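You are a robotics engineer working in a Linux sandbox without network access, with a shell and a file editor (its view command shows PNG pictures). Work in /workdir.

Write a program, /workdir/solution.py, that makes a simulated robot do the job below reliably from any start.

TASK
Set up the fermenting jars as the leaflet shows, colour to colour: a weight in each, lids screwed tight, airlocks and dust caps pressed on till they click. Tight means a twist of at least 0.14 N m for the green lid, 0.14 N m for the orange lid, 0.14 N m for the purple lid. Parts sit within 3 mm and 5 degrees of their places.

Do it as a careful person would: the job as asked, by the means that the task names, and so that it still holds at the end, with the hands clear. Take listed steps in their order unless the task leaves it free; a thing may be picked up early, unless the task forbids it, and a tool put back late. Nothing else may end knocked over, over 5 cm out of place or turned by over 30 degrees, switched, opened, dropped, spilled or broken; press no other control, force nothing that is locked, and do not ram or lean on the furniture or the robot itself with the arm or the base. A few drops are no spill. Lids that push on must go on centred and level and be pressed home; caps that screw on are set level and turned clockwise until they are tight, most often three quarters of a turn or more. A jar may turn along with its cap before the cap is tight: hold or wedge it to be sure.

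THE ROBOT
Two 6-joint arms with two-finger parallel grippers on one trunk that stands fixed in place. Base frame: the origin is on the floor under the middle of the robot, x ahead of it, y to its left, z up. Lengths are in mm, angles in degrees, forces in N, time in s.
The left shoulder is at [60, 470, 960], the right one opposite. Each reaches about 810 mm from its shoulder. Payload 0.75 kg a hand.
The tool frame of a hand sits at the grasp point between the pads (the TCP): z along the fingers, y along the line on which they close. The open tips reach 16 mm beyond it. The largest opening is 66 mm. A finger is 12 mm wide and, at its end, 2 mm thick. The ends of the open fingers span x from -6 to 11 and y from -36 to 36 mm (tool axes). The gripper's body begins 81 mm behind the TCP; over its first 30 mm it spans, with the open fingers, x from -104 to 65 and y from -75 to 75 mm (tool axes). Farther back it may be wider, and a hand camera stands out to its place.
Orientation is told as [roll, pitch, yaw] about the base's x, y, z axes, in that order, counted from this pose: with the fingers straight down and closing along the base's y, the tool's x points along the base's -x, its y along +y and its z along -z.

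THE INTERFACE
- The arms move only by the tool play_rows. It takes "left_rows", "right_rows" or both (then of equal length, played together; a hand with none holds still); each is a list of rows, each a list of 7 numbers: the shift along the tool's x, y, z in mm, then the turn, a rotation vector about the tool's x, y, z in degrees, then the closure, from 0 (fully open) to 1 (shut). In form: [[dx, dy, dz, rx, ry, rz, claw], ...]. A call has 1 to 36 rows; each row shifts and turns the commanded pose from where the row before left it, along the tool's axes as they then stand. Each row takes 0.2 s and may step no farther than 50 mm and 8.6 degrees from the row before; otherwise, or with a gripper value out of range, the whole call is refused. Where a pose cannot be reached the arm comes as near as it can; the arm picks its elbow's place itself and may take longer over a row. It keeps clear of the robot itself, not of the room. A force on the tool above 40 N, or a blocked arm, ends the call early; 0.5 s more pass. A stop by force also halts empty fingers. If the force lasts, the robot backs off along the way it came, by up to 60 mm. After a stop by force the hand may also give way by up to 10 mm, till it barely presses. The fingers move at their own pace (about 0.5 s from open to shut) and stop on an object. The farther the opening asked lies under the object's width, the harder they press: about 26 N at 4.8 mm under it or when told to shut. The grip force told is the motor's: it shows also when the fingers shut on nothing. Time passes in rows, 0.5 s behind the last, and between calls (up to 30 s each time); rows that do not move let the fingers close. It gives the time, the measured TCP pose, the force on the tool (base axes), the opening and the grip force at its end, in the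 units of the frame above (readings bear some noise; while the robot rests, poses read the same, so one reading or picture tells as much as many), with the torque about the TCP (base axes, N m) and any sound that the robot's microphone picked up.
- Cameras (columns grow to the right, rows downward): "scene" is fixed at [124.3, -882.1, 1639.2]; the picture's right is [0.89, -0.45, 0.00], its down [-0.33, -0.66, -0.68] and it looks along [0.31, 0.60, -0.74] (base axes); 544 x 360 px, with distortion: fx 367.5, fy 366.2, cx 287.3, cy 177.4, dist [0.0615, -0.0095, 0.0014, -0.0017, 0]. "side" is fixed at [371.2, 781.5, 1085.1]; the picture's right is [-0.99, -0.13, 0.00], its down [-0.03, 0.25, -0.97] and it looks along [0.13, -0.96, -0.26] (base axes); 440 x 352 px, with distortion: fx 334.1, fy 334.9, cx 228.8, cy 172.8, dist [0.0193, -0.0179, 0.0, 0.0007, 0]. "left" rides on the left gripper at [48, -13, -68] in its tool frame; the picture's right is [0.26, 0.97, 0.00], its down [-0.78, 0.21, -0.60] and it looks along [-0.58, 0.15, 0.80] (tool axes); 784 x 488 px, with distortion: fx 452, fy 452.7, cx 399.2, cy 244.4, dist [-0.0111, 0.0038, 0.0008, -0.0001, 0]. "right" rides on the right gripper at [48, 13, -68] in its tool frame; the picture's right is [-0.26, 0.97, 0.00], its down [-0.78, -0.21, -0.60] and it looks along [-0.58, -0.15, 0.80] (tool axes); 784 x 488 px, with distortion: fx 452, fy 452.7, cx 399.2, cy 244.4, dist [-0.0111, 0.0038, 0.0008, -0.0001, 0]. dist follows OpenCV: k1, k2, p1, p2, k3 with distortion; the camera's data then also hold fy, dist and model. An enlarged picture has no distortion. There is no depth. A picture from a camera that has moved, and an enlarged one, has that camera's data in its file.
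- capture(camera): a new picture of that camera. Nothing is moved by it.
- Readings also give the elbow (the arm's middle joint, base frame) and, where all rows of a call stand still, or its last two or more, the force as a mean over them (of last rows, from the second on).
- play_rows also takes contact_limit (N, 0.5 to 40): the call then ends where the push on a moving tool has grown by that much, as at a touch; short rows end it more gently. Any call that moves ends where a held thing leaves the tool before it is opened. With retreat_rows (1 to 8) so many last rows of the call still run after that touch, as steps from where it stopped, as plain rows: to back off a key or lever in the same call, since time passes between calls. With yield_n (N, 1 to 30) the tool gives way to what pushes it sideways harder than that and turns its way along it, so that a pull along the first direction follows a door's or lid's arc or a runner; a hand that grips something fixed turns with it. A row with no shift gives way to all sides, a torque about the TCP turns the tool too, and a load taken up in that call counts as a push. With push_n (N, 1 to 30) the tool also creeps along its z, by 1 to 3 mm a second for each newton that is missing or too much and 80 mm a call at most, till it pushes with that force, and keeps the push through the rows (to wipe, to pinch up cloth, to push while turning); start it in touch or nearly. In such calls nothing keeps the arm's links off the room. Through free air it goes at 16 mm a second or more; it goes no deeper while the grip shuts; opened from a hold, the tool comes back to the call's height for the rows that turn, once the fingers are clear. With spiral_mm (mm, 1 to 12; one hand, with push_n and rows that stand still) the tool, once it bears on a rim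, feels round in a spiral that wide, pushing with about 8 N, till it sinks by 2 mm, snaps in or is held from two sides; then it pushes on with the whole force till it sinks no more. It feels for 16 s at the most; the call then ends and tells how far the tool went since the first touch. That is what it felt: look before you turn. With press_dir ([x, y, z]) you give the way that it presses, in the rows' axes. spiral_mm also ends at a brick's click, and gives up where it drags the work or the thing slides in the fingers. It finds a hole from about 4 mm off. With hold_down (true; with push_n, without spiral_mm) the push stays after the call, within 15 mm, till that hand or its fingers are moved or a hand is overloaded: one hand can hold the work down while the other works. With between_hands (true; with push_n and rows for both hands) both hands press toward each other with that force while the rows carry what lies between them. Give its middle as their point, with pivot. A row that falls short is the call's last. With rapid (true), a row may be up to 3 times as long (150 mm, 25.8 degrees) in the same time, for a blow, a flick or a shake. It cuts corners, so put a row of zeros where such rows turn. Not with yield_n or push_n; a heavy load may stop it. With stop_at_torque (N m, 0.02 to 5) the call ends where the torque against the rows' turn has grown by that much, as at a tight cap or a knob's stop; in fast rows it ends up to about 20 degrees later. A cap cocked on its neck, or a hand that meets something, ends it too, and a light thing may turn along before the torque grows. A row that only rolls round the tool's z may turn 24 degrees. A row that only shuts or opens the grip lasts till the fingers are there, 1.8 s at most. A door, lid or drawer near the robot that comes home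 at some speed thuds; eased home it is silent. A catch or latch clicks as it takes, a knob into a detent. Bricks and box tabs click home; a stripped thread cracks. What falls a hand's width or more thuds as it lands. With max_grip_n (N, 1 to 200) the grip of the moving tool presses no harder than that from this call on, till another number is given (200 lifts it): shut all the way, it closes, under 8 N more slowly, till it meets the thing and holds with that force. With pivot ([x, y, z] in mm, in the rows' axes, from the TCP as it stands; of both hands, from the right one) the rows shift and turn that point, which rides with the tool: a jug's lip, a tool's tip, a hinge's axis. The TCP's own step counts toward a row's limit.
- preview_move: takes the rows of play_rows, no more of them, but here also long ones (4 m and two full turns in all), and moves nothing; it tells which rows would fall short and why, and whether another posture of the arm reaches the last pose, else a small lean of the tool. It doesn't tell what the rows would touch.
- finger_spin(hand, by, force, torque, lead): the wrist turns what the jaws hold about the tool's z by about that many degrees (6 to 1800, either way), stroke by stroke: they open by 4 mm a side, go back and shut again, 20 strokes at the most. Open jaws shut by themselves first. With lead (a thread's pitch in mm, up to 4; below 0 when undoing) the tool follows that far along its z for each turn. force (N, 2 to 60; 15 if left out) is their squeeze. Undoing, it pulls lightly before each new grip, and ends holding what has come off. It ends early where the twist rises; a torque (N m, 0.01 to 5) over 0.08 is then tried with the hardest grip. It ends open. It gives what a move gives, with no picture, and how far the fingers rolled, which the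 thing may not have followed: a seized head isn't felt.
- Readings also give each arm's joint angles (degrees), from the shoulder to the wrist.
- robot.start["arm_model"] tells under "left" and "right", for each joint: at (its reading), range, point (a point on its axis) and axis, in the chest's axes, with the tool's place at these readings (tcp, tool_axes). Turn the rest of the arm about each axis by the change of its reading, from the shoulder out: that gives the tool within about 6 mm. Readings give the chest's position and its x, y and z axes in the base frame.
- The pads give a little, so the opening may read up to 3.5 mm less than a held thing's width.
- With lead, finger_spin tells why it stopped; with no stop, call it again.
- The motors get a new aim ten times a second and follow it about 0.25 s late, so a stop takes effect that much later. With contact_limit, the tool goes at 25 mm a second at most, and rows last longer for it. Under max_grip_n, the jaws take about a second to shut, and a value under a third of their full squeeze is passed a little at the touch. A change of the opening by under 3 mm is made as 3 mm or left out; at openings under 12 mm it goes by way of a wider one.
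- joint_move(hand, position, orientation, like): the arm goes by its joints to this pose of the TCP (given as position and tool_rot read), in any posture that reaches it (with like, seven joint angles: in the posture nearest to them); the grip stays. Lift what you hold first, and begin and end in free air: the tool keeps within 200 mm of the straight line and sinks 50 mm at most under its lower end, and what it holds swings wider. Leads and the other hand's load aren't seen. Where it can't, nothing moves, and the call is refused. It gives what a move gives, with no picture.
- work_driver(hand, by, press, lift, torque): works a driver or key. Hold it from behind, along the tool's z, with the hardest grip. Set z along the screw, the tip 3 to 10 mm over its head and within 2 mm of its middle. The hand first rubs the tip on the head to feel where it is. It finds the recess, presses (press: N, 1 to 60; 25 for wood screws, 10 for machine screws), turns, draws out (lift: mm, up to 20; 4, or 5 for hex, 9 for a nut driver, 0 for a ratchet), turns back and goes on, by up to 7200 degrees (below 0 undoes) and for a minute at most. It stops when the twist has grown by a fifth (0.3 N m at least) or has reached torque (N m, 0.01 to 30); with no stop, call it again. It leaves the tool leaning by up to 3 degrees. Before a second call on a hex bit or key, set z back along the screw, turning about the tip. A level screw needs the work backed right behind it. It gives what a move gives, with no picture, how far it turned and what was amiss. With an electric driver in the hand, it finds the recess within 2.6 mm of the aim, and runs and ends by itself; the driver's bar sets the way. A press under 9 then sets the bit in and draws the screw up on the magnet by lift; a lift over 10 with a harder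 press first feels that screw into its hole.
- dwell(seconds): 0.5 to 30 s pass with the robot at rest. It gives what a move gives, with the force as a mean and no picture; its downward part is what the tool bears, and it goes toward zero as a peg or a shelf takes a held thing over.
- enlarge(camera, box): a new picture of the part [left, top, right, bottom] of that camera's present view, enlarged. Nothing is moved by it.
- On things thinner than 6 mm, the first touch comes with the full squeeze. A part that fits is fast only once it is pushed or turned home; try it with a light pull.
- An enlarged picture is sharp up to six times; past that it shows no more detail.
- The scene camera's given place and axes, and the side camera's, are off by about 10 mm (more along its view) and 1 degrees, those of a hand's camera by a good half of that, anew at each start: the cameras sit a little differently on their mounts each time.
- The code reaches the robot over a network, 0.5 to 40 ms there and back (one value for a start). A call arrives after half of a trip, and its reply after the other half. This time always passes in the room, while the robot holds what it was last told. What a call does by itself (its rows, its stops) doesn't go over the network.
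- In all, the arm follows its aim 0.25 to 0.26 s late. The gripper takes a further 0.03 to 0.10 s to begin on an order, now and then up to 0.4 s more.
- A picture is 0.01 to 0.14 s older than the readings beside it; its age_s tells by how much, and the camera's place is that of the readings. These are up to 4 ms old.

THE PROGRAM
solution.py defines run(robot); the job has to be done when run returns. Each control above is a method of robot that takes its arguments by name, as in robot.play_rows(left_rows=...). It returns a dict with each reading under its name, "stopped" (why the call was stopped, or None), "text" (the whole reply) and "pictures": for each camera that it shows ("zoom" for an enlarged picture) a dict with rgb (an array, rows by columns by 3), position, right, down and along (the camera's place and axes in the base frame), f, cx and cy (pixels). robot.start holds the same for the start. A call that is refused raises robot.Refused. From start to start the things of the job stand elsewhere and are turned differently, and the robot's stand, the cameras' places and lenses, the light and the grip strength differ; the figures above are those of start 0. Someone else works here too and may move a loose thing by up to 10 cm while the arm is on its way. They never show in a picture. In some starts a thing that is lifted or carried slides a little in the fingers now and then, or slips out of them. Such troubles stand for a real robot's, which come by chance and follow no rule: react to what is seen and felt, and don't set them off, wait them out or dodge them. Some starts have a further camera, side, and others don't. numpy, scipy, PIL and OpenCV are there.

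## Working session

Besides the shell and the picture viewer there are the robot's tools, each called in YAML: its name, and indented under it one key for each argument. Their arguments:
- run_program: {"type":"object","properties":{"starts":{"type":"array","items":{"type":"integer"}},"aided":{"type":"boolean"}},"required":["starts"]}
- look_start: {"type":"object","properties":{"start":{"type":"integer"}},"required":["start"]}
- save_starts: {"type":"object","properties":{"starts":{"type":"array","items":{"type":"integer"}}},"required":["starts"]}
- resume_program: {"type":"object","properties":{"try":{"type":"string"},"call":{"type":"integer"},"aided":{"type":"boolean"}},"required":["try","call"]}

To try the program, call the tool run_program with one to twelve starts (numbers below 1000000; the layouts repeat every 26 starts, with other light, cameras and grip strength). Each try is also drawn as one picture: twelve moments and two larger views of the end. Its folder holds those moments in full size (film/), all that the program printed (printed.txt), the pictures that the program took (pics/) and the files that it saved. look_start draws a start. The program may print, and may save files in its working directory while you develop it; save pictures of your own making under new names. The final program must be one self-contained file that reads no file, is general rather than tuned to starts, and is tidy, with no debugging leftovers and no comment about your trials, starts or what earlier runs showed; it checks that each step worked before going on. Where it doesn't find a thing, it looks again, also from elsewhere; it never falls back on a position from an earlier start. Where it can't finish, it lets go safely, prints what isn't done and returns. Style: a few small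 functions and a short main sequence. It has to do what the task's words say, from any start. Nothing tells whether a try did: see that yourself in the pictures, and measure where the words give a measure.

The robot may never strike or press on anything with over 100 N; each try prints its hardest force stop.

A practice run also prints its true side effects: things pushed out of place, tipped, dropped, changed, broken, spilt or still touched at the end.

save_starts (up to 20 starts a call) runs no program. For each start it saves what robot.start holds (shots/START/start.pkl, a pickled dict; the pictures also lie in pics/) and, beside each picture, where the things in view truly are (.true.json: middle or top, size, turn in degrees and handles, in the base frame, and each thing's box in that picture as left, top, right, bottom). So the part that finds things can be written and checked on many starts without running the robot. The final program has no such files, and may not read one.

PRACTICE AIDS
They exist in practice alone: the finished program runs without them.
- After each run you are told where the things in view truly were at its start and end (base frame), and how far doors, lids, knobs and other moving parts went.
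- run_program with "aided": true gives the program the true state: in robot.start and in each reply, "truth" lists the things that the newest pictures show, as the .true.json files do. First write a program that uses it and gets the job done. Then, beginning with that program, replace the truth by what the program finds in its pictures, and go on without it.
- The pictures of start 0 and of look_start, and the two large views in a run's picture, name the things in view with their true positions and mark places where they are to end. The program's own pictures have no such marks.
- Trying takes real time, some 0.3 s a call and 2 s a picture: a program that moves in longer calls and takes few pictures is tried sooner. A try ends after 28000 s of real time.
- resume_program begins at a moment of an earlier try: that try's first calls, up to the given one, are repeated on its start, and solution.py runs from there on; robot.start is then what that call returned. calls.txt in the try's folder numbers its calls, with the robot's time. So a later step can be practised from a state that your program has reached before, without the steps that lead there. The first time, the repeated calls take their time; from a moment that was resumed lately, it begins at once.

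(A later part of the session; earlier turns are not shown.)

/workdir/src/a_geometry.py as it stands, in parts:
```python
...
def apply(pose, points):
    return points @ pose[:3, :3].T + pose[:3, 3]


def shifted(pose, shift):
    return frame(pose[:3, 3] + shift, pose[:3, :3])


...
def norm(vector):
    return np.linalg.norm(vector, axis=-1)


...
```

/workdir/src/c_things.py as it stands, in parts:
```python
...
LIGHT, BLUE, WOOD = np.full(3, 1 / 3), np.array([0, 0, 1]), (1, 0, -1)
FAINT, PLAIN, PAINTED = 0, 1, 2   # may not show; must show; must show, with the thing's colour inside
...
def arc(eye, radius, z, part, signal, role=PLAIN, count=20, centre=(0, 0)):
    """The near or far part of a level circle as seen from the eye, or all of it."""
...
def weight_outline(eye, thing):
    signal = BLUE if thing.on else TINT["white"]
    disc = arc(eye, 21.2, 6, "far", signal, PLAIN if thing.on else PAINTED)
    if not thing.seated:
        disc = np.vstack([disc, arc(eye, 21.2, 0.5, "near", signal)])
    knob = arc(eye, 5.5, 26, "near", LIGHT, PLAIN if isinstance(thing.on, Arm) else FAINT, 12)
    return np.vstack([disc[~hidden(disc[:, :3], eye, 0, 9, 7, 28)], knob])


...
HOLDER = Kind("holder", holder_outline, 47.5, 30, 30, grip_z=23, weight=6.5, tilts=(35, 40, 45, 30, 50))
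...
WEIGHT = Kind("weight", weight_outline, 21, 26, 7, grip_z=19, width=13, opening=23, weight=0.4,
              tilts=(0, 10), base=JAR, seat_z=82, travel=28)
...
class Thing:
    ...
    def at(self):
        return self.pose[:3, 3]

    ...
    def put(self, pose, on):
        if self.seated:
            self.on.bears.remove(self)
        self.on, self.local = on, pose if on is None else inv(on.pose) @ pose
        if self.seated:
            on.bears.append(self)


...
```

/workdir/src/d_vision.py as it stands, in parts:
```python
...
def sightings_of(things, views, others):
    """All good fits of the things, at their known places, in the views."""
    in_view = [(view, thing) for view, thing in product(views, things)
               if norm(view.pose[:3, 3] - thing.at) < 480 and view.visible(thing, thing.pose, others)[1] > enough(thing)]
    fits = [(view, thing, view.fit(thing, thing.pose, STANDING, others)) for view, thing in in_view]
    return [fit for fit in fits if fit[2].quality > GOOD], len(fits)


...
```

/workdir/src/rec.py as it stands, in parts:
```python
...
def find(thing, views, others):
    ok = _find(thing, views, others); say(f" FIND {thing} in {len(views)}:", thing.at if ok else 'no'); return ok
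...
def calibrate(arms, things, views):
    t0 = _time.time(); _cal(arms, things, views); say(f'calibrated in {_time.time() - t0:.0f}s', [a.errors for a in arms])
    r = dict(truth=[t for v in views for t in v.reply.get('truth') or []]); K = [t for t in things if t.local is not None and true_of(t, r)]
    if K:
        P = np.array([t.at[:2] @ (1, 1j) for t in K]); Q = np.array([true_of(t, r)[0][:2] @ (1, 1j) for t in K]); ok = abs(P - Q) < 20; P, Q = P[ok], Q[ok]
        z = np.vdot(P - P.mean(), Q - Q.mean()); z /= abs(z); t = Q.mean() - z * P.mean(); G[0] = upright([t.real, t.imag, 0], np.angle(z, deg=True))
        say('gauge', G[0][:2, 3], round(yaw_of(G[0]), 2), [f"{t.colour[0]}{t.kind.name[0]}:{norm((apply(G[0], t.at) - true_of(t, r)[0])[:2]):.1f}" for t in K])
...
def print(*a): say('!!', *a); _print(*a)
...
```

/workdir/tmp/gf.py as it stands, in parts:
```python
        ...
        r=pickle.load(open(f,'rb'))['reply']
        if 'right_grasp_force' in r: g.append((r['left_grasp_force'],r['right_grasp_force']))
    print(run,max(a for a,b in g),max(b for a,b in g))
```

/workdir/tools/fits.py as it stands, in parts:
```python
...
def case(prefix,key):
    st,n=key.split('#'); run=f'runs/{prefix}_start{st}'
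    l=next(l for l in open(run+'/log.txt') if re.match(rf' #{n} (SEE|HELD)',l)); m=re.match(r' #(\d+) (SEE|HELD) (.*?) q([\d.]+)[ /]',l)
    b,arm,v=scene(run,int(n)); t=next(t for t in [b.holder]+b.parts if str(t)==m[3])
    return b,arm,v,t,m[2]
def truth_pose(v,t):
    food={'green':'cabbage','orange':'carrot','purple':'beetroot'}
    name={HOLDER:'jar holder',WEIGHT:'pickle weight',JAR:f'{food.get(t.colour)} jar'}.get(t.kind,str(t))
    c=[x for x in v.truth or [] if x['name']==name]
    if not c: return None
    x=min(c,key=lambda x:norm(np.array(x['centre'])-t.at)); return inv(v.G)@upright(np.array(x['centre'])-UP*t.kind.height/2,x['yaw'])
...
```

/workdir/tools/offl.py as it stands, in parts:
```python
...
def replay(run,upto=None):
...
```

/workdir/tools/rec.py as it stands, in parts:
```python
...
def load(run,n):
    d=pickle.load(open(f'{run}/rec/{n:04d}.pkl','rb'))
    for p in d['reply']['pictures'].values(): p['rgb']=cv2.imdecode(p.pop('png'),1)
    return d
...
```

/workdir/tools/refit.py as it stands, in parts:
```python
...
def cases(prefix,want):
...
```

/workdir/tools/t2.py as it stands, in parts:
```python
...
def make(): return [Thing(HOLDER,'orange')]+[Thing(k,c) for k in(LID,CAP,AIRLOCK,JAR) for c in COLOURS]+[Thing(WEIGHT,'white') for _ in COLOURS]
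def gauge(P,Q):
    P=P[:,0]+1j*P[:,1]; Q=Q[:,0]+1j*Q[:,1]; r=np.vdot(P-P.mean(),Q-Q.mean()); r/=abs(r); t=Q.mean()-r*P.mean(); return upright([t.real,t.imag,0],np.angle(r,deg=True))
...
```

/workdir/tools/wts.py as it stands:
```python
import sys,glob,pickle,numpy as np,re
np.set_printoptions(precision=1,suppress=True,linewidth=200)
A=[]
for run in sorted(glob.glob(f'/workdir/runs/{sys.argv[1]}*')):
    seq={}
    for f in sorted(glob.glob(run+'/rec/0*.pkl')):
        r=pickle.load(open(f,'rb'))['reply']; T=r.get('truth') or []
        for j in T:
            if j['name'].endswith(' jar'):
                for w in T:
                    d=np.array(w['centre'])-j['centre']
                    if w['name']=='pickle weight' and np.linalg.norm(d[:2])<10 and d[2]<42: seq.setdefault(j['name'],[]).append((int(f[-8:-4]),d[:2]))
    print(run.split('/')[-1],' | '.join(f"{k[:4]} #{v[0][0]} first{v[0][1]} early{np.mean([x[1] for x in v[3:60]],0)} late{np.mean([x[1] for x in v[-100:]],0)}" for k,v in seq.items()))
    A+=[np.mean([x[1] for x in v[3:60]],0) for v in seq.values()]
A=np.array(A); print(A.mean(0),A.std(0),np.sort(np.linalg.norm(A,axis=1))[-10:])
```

```bash
cd /workdir && cat tools/slips.py; python3 tools/slips.py 025 2>&1 | cut -c1-250; python3 tools/wts.py 025 | cut -c1-200
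```

```text
import sys,glob,pickle,numpy as np,re
# per run: changes of the true height of the held thing relative to the TCP; things moved without a hand
for run in sorted(glob.glob(f'/workdir/runs/{sys.argv[1]}*')):
    last={}; out=[]; rel={}; W=None
    for f in sorted(glob.glob(run+'/rec/0*.pkl')):
        c=pickle.load(open(f,'rb')); r=c['reply']; n=int(f[-8:-4])
        if 'left_position' not in r or not r.get('truth'): continue
        for s in ('left','right'):
            if r[s+'_grasp_force']>10:
                p=np.array(r[s+'_position']); t=min(r['truth'],key=lambda t:np.linalg.norm(np.array(t['centre'])-p)*(3 if 'jar' in t['name'] and rel.get(s,('',))[0]!=t['name'] and p[2]>840 else 1))
                if s in rel: 
                    cand=[x for x in r['truth'] if x['name']==rel[s][0]]
                    if not cand: continue
                    t=min(cand,key=lambda t:np.linalg.norm(np.array(t['centre'])-p))
                d=t['centre'][2]-p[2]
                if s in rel and d-rel[s][1]<-4.5 and np.linalg.norm(np.array(t['centre'])-p)<400: out.append(f"#{n} {t['name']} {d-rel[s][1]:.0f} tilt{t['tilt']} g{r[s+'_finger_gap']:.0f} z{t['foot_top_z'][0]}")
                rel[s]=(t['name'],d)
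            else: rel.pop(s,None)
    print(run.split('/')[-1],'; '.join(out))
025_start101 
025_start103 
025_start78 
025_start80 
025_start81 #503 purple airlock -5 tilt3 g29 z881.0; #526 purple dust cap -5 tilt1 g37 z981.0
025_start82 
025_start85 
025_start86 
025_start88 
025_start92 
025_start94 #151 jar holder -14 tilt4 g33 z767.0; #155 jar holder -5 tilt2 g33 z756.0; #170 jar holder -23 tilt0 g0 z740.0; #226 jar holder -59 tilt3 g0 z740.0
025_start96 
025_start101 cabb #194 first[ 0. -3.] early[ 1. -1.] late[-1.8 -0.6] | carr #230 first[-1. -2.] early[-0.1 -1. ] late[-0.5 -0.3] | beet #250 first[-1. -1.] early[-1.  -0.9] late[-2.2  0.5]
025_start103 cabb #278 first[-1. -2.] early[ 0.3 -0.1] late[1.  0.5] | carr #303 first[-1. -1.] early[-0.1  0.4] late[ 0.2 -0.4] | beet #331 first[-1. -1.] early[0.7 0.6] late[1.2 0.1]
025_start78 cabb #233 first[-1. -3.] early[-0.1 -2. ] late[-0.5 -0.4] | carr #260 first[-1. -2.] early[1.2 0. ] late[ 1.  -0.4] | beet #296 first[-3.  0.] early[0.7 1.7] late[2.  0.9]
025_start80 cabb #209 first[ 0. -1.] early[-1. -1.] late[-0.1  0.9] | carr #232 first[-1.  0.] early[-1.  0.] late[-0.2  0.6] | beet #251 first[1. 1.] early[1.  0.5] late[ 0.5 -0.4]
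025_start81 cabb #230 first[-1. -2.] early[-0.1 -0.1] late[-0.   1.1] | carr #256 first[-2. -1.] early[-1.  0.] late[-1.4  0.4] | beet #275 first[-1.  0.] early[0. 0.] late[ 0.6 -0. ]
025_start82 cabb #243 first[-1. -1.] early[ 0. -1.] late[-0.3 -0.3] | carr #262 first[ 0. -1.] early[ 0. -2.] late[-0.  -0.5] | beet #281 first[-1. -1.] early[-1. -1.] late[-1.5  0. ]
025_start85 cabb #258 first[0. 0.] early[-1.  0.] late[-0.8  0.3] | carr #277 first[-1. -1.] early[0. 0.] late[ 0.2 -0.6] | beet #296 first[ 0. -1.] early[ 0.9 -0. ] late[ 0.9 -0.6]
025_start86 cabb #225 first[ 0. -1.] early[ 0. -1.] late[-0.2 -0.1] | carr #245 first[-1. -1.] early[-1. -1.] late[ 0.6 -0.3] | beet #264 first[0. 0.] early[0. 0.] late[ 0.8 -0.2]
025_start88 cabb #201 first[-1. -2.] early[-1.1 -0.3] late[-0. -1.] | carr #228 first[-1. -1.] early[-1. -1.] late[-1.  1.] | beet #247 first[-2.  0.] early[-0.6  0. ] late[-1. -0.]
025_start92 cabb #210 first[-1. -2.] early[0.8 0.6] late[ 0.9 -0. ] | carr #242 first[-1.  0.] early[-1. -1.] late[-1.5 -0.1] | beet #262 first[1. 0.] early[0.9 0. ] late[0.  0.7]
025_start94 
025_start96 cabb #259 first[-1.  0.] early[-1.  1.] late[-0.6  0.5] | carr #278 first[-2. -2.] early[ 0.7 -0.2] late[ 0.8 -0. ] | beet #306 first[-1.  0.] early[0.8 1.7] late[1.7 0.2]
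[-0.1 -0.2] [0.8 0.9] [1.4 1.4 1.4 1.4 1.4 1.5 1.8 1.9 2.  2. ]
```

```bash
cd /workdir && python3 tools/see.py 025 | cut -c1-200; grep -c "NOT SEEN" runs/025_*/log.txt; grep -h "^end" runs/025_*/log.txt
```

```text
('weight', 'table', '') 144 q med 0.87 rms [1.  0.8 0.6] | BAD: 101#75w:0.77 101#75w:0.65 101#221w:0.74 103#73w:0.00/92mm 103#76w:0.00/92mm 103#79w:0.00/92mm 103#154w:0.65 103#157w:0.68 103#160w:0.74 
('weight', 'held', '') 53 q med 0.85 rms [0.7 0.8 0.6] | BAD: 101#191w:0.68 101#227w:0.74 103#108w:0.70 103#273w:0.65/6mm 78#230w:0.64/3mm 80#229w:0.75 81#227w:0.73/3mm 81#253w:0.30 81#272w:0.15 82#24
('lid', 'table', '') 75 q med 1.00 rms [0.7 0.5 0.5] | BAD: 82#72p:0.00/54mm 82#75p:0.00/54mm 82#78p:0.00/54mm 96#104p:0.00/60mm 96#107p:0.00/60mm 96#110p:0.00/60mm
('jar', 'table', '') 51 q med 0.94 rms [0.7 0.7 0.3] | BAD: 78#197g:0.03/59mm
('cap', 'table', '') 110 q med 1.00 rms [0.8 0.8 0.3] | BAD: 80#55p:0.00/96mm 88#483p:1.00/3mm 88#488p:1.00/3mm 92#509p:1.00/3mm 92#533o:0.65 92#559g:0.65 94#104o:0.00/78mm 94#107o:0.00/78mm 94#243o:0
('holder', 'table', '') 105 q med 1.00 rms [0.8 0.7 0.5] | BAD: 81#146h:0.92/3mm 81#171h:0.97/3mm 81#192h:1.00/3mm
('jar', 'held', '') 33 q med 0.83 rms [0.9 0.9 0.9] | BAD: 103#205p:0.15 80#140p:0.09 81#158p:0.21/3mm 81#182o:0.97/3mm 82#171p:0.17 82#195o:0.24 82#216g:0.17 85#188p:0.17 85#210o:0.21 86#178o:0.13 86
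('jar', 'fitted', 'jar') 33 q med 0.91 rms [1.2 1.  1. ] | BAD: 101#177g:0.77 81#168p:0.93/3mm 82#181p:0.95/3mm 82#225g:0.81/3mm 86#208g:0.73 88#181g:0.84/3mm 92#145p:0.91/3mm
('jar', 'fitted', 'weight') 33 q med 0.91 rms [0.8 0.5 0.4] | BAD: 80#216o:0.75 81#244o:0.30 81#263p:0.15 88#186g:0.96/3mm
('weight', 'fitted', 'weight') 48 q med 1.00 rms [0.7 0.5 1. ] | BAD: 
('jar', 'fitted', 'lid') 33 q med 0.93 rms [0.7 0.5 0.6] | BAD: 101#313o:0.77 96#322g:0.31
('lid', 'held', '') 37 q med 0.93 rms [0.6 0.6 0.4] | BAD: 101#322o:0.77 86#81p:0.11 92#79p:0.12 96#331g:0.31
('lid', 'fitted', 'lid') 33 q med 1.00 rms [0.6 0.7 0.4] | BAD: 
('lid', 'fitted', 'airlock') 32 q med 1.00 rms [0.8 0.5 0.5] | BAD: 
('airlock', 'table', '') 39 q med 0.91 rms [0.6 0.6 0.9] | BAD: 92#486p:0.77
('airlock', 'held', '') 32 q med 0.08 rms [1.2 0.7 0.7] | BAD: 101#432g:0.08 101#456o:0.00 101#479p:0.04 103#534g:0.07 103#556o:0.00 103#580p:0.00 78#496g:0.00 78#519o:0.00/5mm 78#541p:0.13 80#434g:0.
('airlock', 'fitted', 'dust') 29 q med 1.00 rms [0.8 0.6 0.6] | BAD: 
('cap', 'held', '') 42 q med 0.97 rms [0.9 0.6 0.8] | BAD: 81#529p:1.00/3mm 92#544o:0.65 92#570g:0.65 96#571p:0.50
('holder', 'held', '') 1 q med 0.00 rms  | BAD: 94#157h:0.00/15mm
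runs/025_start101/log.txt:1
runs/025_start103/log.txt:4
runs/025_start78/log.txt:2
runs/025_start80/log.txt:1
runs/025_start81/log.txt:1
runs/025_start82/log.txt:4
runs/025_start85/log.txt:2
runs/025_start86/log.txt:0
runs/025_start88/log.txt:1
runs/025_start92/log.txt:5
runs/025_start94/log.txt:28
runs/025_start96/log.txt:9
end real1906 cpu98
end real2107 cpu106
end real2000 cpu107
end real1969 cpu103
end real1998 cpu102
end real1974 cpu103
end real1986 cpu109
end real2058 cpu105
end real1711 cpu104
end real2019 cpu110
end real1779 cpu118
end real2043 cpu110
```

```bash
cd /workdir && cat tools/refit.py tools/f2.py; grep -h "HELD.*airlock" runs/025_start{78,80,81}/log.txt | cut -c1-200
```

```text
# refits recorded looks: python3 tools/refit.py 021 regex-of-category
import sys; sys.path.insert(0,'/workdir/tools')
from fits import *
import collections
def cases(prefix,want):
    for f in sorted(glob.glob(f'runs/{prefix}*/log.txt')):
        pre,st=f.split('/')[1].split('_start'); step=''
        for l in open(f):
            if l.startswith('=='): step=l.split()[2] if 'fit_one' in l else l.split()[1][:5]
            m=re.match(r' #(\d+) (SEE|HELD) (.*?) q([\d.]+)[ /]',l)
            if not m: continue
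            name=m[3]; kind='weight' if name.startswith('weight') else name.split()[-1]
            at=re.search(r'at\[(.*?)\]',l); z=float(at[1].split()[2]) if at else 0
            place='held' if m[2]=='HELD' else 'table' if z<743 or (kind=='airlock' and z<750) else 'fitted'
            cat=f"{kind} {place} {step if place=='fitted' else ''}"
            if re.search(want,cat): yield cat,pre,f'{st}#{m[1]}'
def main(prefix,want,jit=2.0):
    T=collections.defaultdict(list); rng=np.random.default_rng(0)
    for cat,pre,key in cases(prefix,want):
        b,arm,v,t,how=case(pre,key); P=truth_pose(v,t)
        if P is None or norm(P[:3,3]-t.at)>(40 if how=='HELD' else 12): continue
        if how=='HELD':
            t.put(t.pose@frame([jit*rng.normal()/2,0,jit*rng.normal()/2]),t.on); m=v.best_fit(t,np.outer(np.arange(0,t.kind.height-t.kind.grip_z+8,4),-UP),IN_HAND)
        else:
            g=shifted(frame(P[:3,3],t.pose[:3,:3]),[*(jit*rng.normal(size=2)),0]); t.put(g,t.on); m=v.best_fit(t,AROUND,STANDING,b.known)
        e=apply(m.pose,UP*t.kind.height/2)-apply(P,UP*t.kind.height/2)
        T[cat].append((key,t.colour[0],m.quality,e,v.visible(t,t.pose,b.known if how!='HELD' else ())[1],np.degrees(np.arccos(min(1,m.pose[2,2])))))
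    for k,v in T.items():
        q=np.array([x[2] for x in v]); e=np.array([x[3] for x in v]); ok=q>GOOD
        print(k,len(v),f'q med {np.median(q):.2f} vis {np.median([x[4] for x in v]):.2f} tilt {np.median([x[5] for x in v]):.1f}','mean',e[ok].mean(0).round(1),'rms',np.sqrt((e[ok]**2).mean(0)).round(1),'| BAD:',' '.join(f'{x[0]}{x[1]}:{x[2]:.2f}'+(f'/{norm(x[3]):.0f}mm' if norm(x[3])>2.2 else '') for x in v if x[2]<.75 or norm(x[3])>2.2))
if __name__=='__main__': main(*sys.argv[1:3])
# like fits.py, with run prefixes: 024:55#530
import sys; sys.path.insert(0,'/workdir/tools')
from fits import *
ims=[]
for key in sys.argv[1:]:
    pre,k=key.split(':') if ':' in key else ('024' if int(key.split('#')[0])>54 else '023',key)
    full=k.endswith('f'); b,arm,v,t,how=case(pre,k.rstrip('f'))
    P=truth_pose(v,t); g=t.pose if how=='HELD' or P is None else frame(P[:3,3],t.pose[:3,:3])
    m=v.fit(t,g,IN_HAND,reaches=(12,8,5,3,2)) if how=='HELD' else v.fit(t,g,STANDING,b.known)
    im=cv2.resize(v.raw,(392,244),interpolation=cv2.INTER_AREA) if full else show_fit(v,t,m); cv2.putText(im,key,(290,14),0,0.45,(255,255,0),1); ims.append(im)
save(ims,4)
 #496 HELD green airlock q0.00/0.00/0.00 d[ 0.3 -0.1  0.2 -0.4  0.7  0. ] ERR[-0.   0.1  0.5] tilt1 | target ERR[-1.7 -0.8  0.2] tilt0
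 #519 HELD orange airlock q0.00/0.00/0.00 d[-2.5 -1.4  2.5  0.3  0.   0. ] ERR[-3.6 -1.4  3.5] tilt1 | target ERR[-0.7  0.3  0.8] tilt0
 #541 HELD purple airlock q0.13/0.07/0.11 d[ 0.7  0.3 -0.2  0.2 -0.3 -0. ] ERR[0.5 0.1 1.2] tilt0 | target ERR[-0.3  0.6  1. ] tilt0
 #434 HELD green airlock q0.05/0.06/0.00 d[ 1.8  2.6 -0.2  0.2 -0.5 -0. ] ERR[-0.7  0.   0.4] tilt0 | target ERR[-0.4  0.1  0.6] tilt0
 #455 HELD orange airlock q0.08/0.10/0.12 d[ 1.2  0.1 -0.6 -0.1 -0.8  0. ] ERR[-0.3  0.3  0.9] tilt2 | target ERR[-0.2  0.3  0.6] tilt0
 #477 HELD purple airlock q0.08/0.00/0.00 d[ 0.6  0.4  0.1  0.3 -0.4 -0. ] ERR[ 0.2 -0.   0. ] tilt0 | target ERR[-0.3  0.5  0.1] tilt0
 #462 HELD green airlock q0.04/0.06/0.00 d[ 0.7  1.1 -0.7  0.6 -0.6  0. ] ERR[-0.4  0.5  0.8] tilt0 | target ERR[0.1 0.6 0.2] tilt0
 #484 HELD orange airlock q1.00/0.94/0.97 d[ 0.2  0.4 -1.   0.6 -0.7  0. ] ERR[-0.6  0.6  0.5] tilt0 | target ERR[-0.2 -0.1  0.5] tilt0
 #505 HELD purple airlock q0.09/0.00/0.00 d[-0.1  0.4 -3.4 -1.   0.7  0. ] ERR[-0.4 -0.5  2.2] tilt3 | target ERR[0.2 0.7 0.4] tilt0
```

```bash
cd /workdir && (python3 tools/refit.py 025 'held' > tmp/a.txt 2>&1 & python3 tools/refit.py 025 'fitted|weight table' > tmp/b.txt 2>&1; wait); cat tmp/a.txt tmp/b.txt | cut -c1-700
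```

```text
/workdir/tools/refit.py:30: RuntimeWarning: Mean of empty slice.
  print(k,len(v),f'q med {np.median(q):.2f} vis {np.median([x[4] for x in v]):.2f} tilt {np.median([x[5] for x in v]):.1f}','mean',e[ok].mean(0).round(1),'rms',np.sqrt((e[ok]**2).mean(0)).round(1),'| BAD:',' '.join(f'{x[0]}{x[1]}:{x[2]:.2f}'+(f'/{norm(x[3]):.0f}mm' if norm(x[3])>2.2 else '') for x in v if x[2]<.75 or norm(x[3])>2.2))
numpy/_core/_methods.py:136: RuntimeWarning: invalid value encountered in divide
  ret = um.true_divide(
weight held  53 q med 0.95 vis 0.66 tilt 0.4 mean [ 0.3  0.5 -0.3] rms [0.7 0.8 0.6] | BAD: 103#273w:0.70/6mm 78#230w:0.74 81#227w:0.77/3mm 85#129w:0.86/3mm 88#78w:0.70 88#196w:0.65 96#95w:0.67/3mm
jar held  33 q med 0.90 vis 0.61 tilt 0.4 mean [ 0.2 -0.1 -0.2] rms [0.8 0.9 1. ] | BAD: 80#185o:0.88/2mm 81#158p:0.88/2mm 81#182o:0.91/3mm 81#203g:0.95/2mm 82#216g:0.86/2mm 88#151o:0.77/2mm 96#188p:0.91/3mm
lid held  37 q med 0.98 vis 0.88 tilt 0.3 mean [-0.1  0.2 -0. ] rms [0.6 0.5 0.4] | BAD: 
airlock held  32 q med 0.87 vis 1.00 tilt 0.6 mean [-0.8 -0.2  0.6] rms [1.1 0.7 1.1] | BAD: 78#496g:0.46 80#455o:0.93/3mm 80#477p:0.90/3mm 81#505p:0.80/3mm 82#466g:0.83/2mm 88#432g:0.84/3mm
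cap held  42 q med 1.00 vis 0.79 tilt 0.3 mean [ 0.4 -0.3 -0.3] rms [0.9 0.6 0.8] | BAD: 81#529p:1.00/3mm 81#550o:1.00/2mm 86#575o:0.00/6mm 92#516p:1.00/2mm
holder held  1 q med 0.67 vis 0.16 tilt 1.7 mean [nan nan nan] rms [nan nan nan] | BAD: 94#157o:0.67
weight table  141 q med 0.97 vis 1.00 tilt 0.0 mean [ 0.2  0.2 -0. ] rms [0.8 0.7 0.3] | BAD: 101#221w:0.74 103#157w:0.68/4mm 78#111w:0.52/4mm 82#272w:0.71 85#110w:0.74 85#146w:0.74 92#96w:0.68/4mm 94#130w:0.68 94#179w:0.65/4mm 94#201w:0.68/4mm 94#207w:0.71 94#240w:0.71/4mm 94#256w:0.74 94#262w:0.58/2mm 94#497w:0.68/3mm 94#506w:0.68/4mm 94#512w:0.58/3mm 96#140w:0.68
jar fitted jar 33 q med 0.91 vis 0.81 tilt 0.1 mean [ 0.1 -0.  -0.1] rms [0.9 1.  0.7] | BAD: 81#168p:0.95/3mm 81#213g:0.83/2mm 82#181p:0.93/3mm 82#225g:0.79/3mm 92#145p:0.88/2mm 96#197p:0.91/2mm 96#219o:0.86/2mm
jar fitted weight 33 q med 0.93 vis 1.00 tilt 0.0 mean [-0.4  0.   0.2] rms [0.7 0.5 0.4] | BAD: 
weight fitted weight 48 q med 1.00 vis 0.83 tilt 0.2 mean [-0.2  0.1  0.5] rms [0.7 0.6 0.5] | BAD: 
jar fitted lid 33 q med 0.93 vis 1.00 tilt 0.0 mean [-0.5  0.   0.4] rms [0.7 0.5 0.5] | BAD: 
lid fitted lid 33 q med 1.00 vis 1.00 tilt 0.1 mean [-0.2 -0.4  0. ] rms [0.6 0.7 0.3] | BAD: 
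lid fitted airlock 32 q med 1.00 vis 0.77 tilt 0.1 mean [-0.5  0.   0.3] rms [0.8 0.5 0.4] | BAD: 
airlock fitted dust 29 q med 1.00 vis 0.66 tilt 0.2 mean [0.1 0.3 0.1] rms [0.8 0.6 0.6] | BAD: 81#519p:1.00/2mm 96#587o:1.00/2mm
```

```bash
cd /workdir && rm -f tmp/s.png && python3 tools/f2.py 025:94#179 025:94#262 025:94#512 025:78#111 025:92#96 025:103#157 025:96#140 025:101#221 025:103#273 025:88#196 025:86#575 025:78#496 && ls -la tmp/s.png
```

```text
-rw-r--r-- 1 agent agent 1278581 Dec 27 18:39 tmp/s.png
```

View /workdir/tmp/s.png

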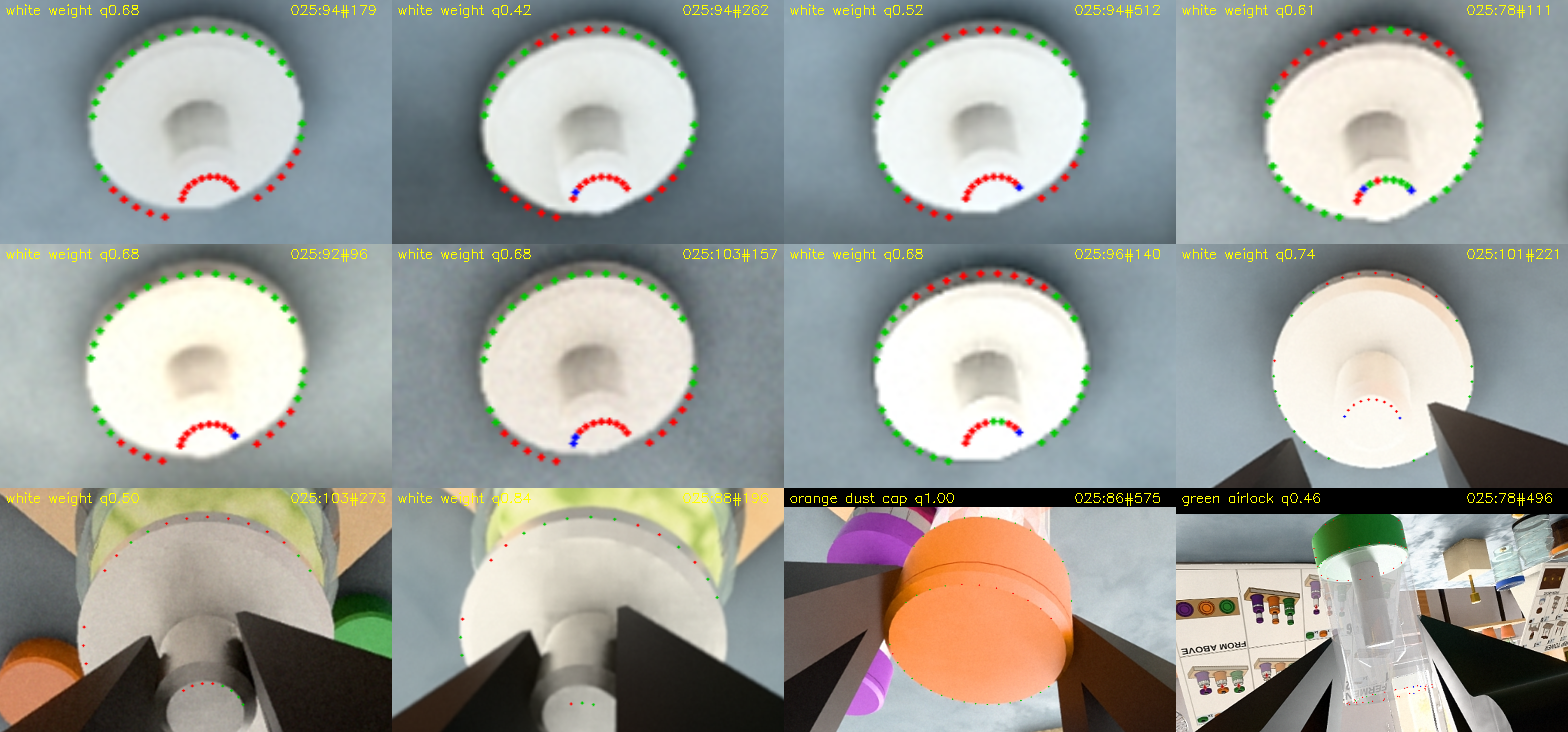

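```bash
cd /workdir && python3 - <<'E'
import sys; sys.path.insert(0,'tools'); from ed import *
sub(C,'''        disc = np.vstack([disc, arc(eye, 21.2, 0.5, "near", signal)])
''','''        disc = np.vstack([disc, arc(eye, 21.2, 0.5, "near", signal, PLAIN if thing.on else FAINT),
                          arc(eye, 21.2, 6, "near", BLUE, FAINT)])
''')
E
(python3 tools/refit.py '02[345]' 'weight held' > tmp/a.txt 2>&1 & python3 tools/refit.py '02[345]' 'weight table' > tmp/b.txt 2>&1; wait); cat tmp/a.txt tmp/b.txt | cut -c1-900
```

```text
weight held  135 q med 0.96 vis 0.64 tilt 0.4 mean [ 0.2  0.3 -0. ] rms [0.6 0.6 0.7] | BAD: 33#87w:1.00/2mm 55#209w:0.67 61#63w:0.45/3mm 69#213w:0.94/2mm 78#230w:0.74 81#227w:0.77/2mm 85#129w:0.90/2mm 88#78w:0.70 88#196w:0.65 96#95w:0.77/3mm
weight table  223 q med 1.00 vis 0.86 tilt 0.1 mean [-0.   0.1  0.2] rms [0.6 0.5 0.4] | BAD: 29#262w:0.70
```

```bash
cd /workdir && cat tools/t2.py
```

```text
from offl import *
import cProfile,pstats
def make(): return [Thing(HOLDER,'orange')]+[Thing(k,c) for k in(LID,CAP,AIRLOCK,JAR) for c in COLOURS]+[Thing(WEIGHT,'white') for _ in COLOURS]
def gauge(P,Q):
    P=P[:,0]+1j*P[:,1]; Q=Q[:,0]+1j*Q[:,1]; r=np.vdot(P-P.mean(),Q-Q.mean()); r/=abs(r); t=Q.mean()-r*P.mean(); return upright([t.real,t.imag,0],np.angle(r,deg=True))
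if __name__=='__main__':
  for run in sorted(glob.glob('/workdir/runs/018_*'))[int(sys.argv[1]):int(sys.argv[2])]:
    arms,views=replay(run); things=make(); t0=time.time()
    pr=cProfile.Profile(); 
    if len(sys.argv)>3: pr.enable()
    calibrate(arms,things,views); pr.disable(); t1=time.time()
    T={(t.kind.name,t.colour,int(t.at[0]),int(t.at[1])):t for v in views for t in v.truth}.values()
    K=[t for t in things if t.local is not None]; M=[min((u for u in T if u.kind is t.kind and (u.colour==t.colour or t.kind is HOLDER)),key=lambda u:norm(u.at-t.at)) for t in K]
    P=np.array([t.at for t in K]); Q=np.array([t.at for t in M]); ok=norm(P-Q)<30; G=gauge(P[ok],Q[ok]); S,n=sightings_of(K,views,K)
    print(run[-8:],f'{t1-t0:.0f}s missing',[(t.colour,t.kind.name) for t in things if t.local is None],'gauge',G[:2,3],round(yaw_of(G),2),'sightings',len(S),n,'holder yaw err',round(yaw_of(G@K[0].pose)-yaw_of(M[0].pose),2))
    print('   ',*[f"{t.colour[0]}{t.kind.name[0]}:{e:.1f}/{sum(s[1] is t for s in S)}" for t,e in zip(K,norm(apply(G,P)-Q))])
    for a in arms: print('   ',a.errors)
    # truth-anchored calibration for comparison
    E0=[a.errors for a in arms]; pickle.dump(dict(errors=E0,mount=[a.mount for a in arms],G=G),open(run+'/cal.pkl','wb'))
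    if len(sys.argv)>3: pstats.Stats(pr).sort_stats('cumtime').print_stats(18)
```

```bash
cd /workdir && cat > tools/t6.py <<'E'
# calibrate() on the surveys of full runs: t6.py GLOB part parts
import sys; sys.path.insert(0,'/workdir/tools')
from t2 import *
for run in sorted(glob.glob(f'/workdir/runs/{sys.argv[1]}_*'))[int(sys.argv[2])::int(sys.argv[3])]:
    arms,views=replay(run,53); things=make(); t0=time.time(); calibrate(arms,things,views); t1=time.time()
    T={(t.kind.name,t.colour,int(t.at[0]),int(t.at[1])):t for v in views for t in v.truth}.values()
    K=[t for t in things if t.local is not None]; M=[min((u for u in T if u.kind is t.kind and (u.colour==t.colour or t.kind is HOLDER)),key=lambda u:norm(u.at-t.at)) for t in K]
    P=np.array([t.at for t in K]); Q=np.array([t.at for t in M]); ok=norm(P-Q)<30; G=gauge(P[ok],Q[ok]); S,n=sightings_of(K,views,K); E=norm(apply(G,P)-Q)
    print(run[-12:],f'{t1-t0:.0f}s missing',[(t.colour,t.kind.name) for t in things if t.local is None],'sight',len(S),n,f'max {E.max():.1f} rms {np.sqrt((E**2).mean()):.2f}',*[f"w:{e:.1f}/{sum(s[1] is t for s in S)}" for t,e in zip(K,E) if t.kind is WEIGHT],flush=True)
E
cat > tools/t7.py <<'E'
# find() on recorded looks at loose things that are supposed to be elsewhere: t7.py RUNS regex
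import sys; sys.path.insert(0,'/workdir/tools')
from refit import *
R=collections.defaultdict(list)
for cat,pre,key in list(cases(sys.argv[1],sys.argv[2]))[::int(sys.argv[3])]:
    b,arm,v,t,how=case(pre,key); P=truth_pose(v,t)
    if P is None or norm(P[:3,3]-t.at)>12: continue
    t.put(shifted(t.pose,[60,60,0]),None); ok=find(t,[v],b.known); R[cat].append((key,ok,norm(t.at-P[:3,3])))
for k,v in R.items(): print(k,len(v),'missed',[x[0] for x in v if not x[1]],'wrong',[(x[0],round(x[2])) for x in v if x[1] and x[2]>3])
E
(timeout 570 python3 tools/t6.py '02[45]' 0 2 > tmp/a.txt 2>&1 & timeout 570 python3 tools/t7.py '02[345]' 'weight table' 1 > tmp/b.txt 2>&1; wait); cat tmp/a.txt tmp/b.txt | cut -c1-600
```

```text
/024_start55 51s missing [] sight 62 65 max 0.9 rms 0.49 w:0.3/3 w:0.5/5 w:0.9/5
/024_start60 46s missing [] sight 66 66 max 1.1 rms 0.73 w:0.2/6 w:0.7/6 w:0.3/6
/024_start63 42s missing [] sight 74 74 max 1.3 rms 0.79 w:0.9/5 w:0.9/8 w:0.7/5
/024_start67 32s missing [] sight 69 69 max 0.8 rms 0.44 w:0.3/4 w:0.1/8 w:0.4/6
/024_start71 32s missing [] sight 73 73 max 1.0 rms 0.48 w:0.1/5 w:0.4/6 w:0.9/8
/024_start74 35s missing [] sight 71 71 max 1.0 rms 0.53 w:0.4/5 w:0.9/8 w:0.5/8
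025_start101 45s missing [] sight 62 62 max 1.2 rms 0.64 w:1.2/4 w:0.6/7 w:0.3/4
/025_start78 36s missing [] sight 65 66 max 1.0 rms 0.58 w:0.8/4 w:0.4/6 w:0.7/6
/025_start81 42s missing [] sight 66 69 max 0.8 rms 0.43 w:0.3/3 w:0.4/5 w:0.8/5
/025_start85 45s missing [] sight 67 67 max 0.6 rms 0.39 w:0.5/4 w:0.2/5 w:0.4/6
/025_start88 31s missing [] sight 58 60 max 1.2 rms 0.56 w:0.2/6 w:0.2/3 w:0.3/4
/025_start94 22s missing [] sight 66 66 max 1.2 rms 0.72 w:0.4/4 w:0.2/7 w:0.6/5
weight table  223 missed ['29#262', '81#266'] wrong []
```

```bash
cd /workdir && cat > tools/other.py <<'E'
# moves by the other person: jumps of things that no hand is near. other.py GLOB
import sys,glob,pickle,numpy as np
for run in sorted(glob.glob(f'/workdir/runs/{sys.argv[1]}_*')):
    last={}; out=[]; near={}
    for f in sorted(glob.glob(run+'/rec/0*.pkl')):
        c=pickle.load(open(f,'rb')); r=c['reply']; n=int(f[-8:-4])
        if 'left_position' not in r: continue
        H=[np.array(r[s+'_position']) for s in ('left','right')]; T=r.get('truth') or []
        W=[t for t in T if 'weight' in t['name']]
        for k,(m,p) in last.items():
            if min(np.linalg.norm(h-p) for h in H)<(170 if 'holder' in k else 45) and max(r['left_grasp_force'],r['right_grasp_force'])>10: near[k]=1
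        for t in T:
            p=np.array(t['centre'],float); k=t['name']
            if 'weight' in k:
                if len(W)==3: k+=str([id(w) for w in W].index(id(t)))
                else: continue
            if k in last and np.linalg.norm(p-last[k][1])>15 and not near.get(k) and n<470: out.append(f"#{last[k][0]}-{n} t{r['time']:.0f} {k} {np.round(p-last[k][1])[:2]} hand {min(np.linalg.norm(h-last[k][1]) for h in H):.0f}")
            last[k]=(n,p)
    print(run.split('/')[-1],'; '.join(out[:2]))
E
python3 tools/other.py '02[345]' | cut -c1-200
```

```text
023_start1 
023_start12 
023_start21 
023_start29 
023_start33 
023_start44 
023_start50 
023_start6 
024_start55 
024_start57 
024_start60 #54-55 t120 pickle weight1 [-57. -73.] hand 88
024_start61 
024_start63 #128-130 t252 beetroot jar [41. 40.] hand 92
024_start65 #69-70 t138 purple lid [-54.  69.] hand 47
024_start67 
024_start69 #103-104 t196 jar holder [-12. -27.] hand 87
024_start71 
024_start72 
024_start74 
024_start76 #108-109 t203 green dust cap [ 5. 90.] hand 114
025_start101 
025_start103 #70-71 t141 pickle weight1 [-90.  31.] hand 44
025_start78 #193-195 t359 cabbage jar [41. 42.] hand 88
025_start80 #51-53 t115 purple dust cap [47. 84.] hand 43
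025_start81 
025_start82 #69-70 t140 purple lid [-47.  27.] hand 48
025_start85 
025_start86 
025_start88 
025_start92 
025_start94 #101-102 t194 orange dust cap [77. 14.] hand 43
025_start96 #101-102 t195 purple lid [-60.  -7.] hand 47
```

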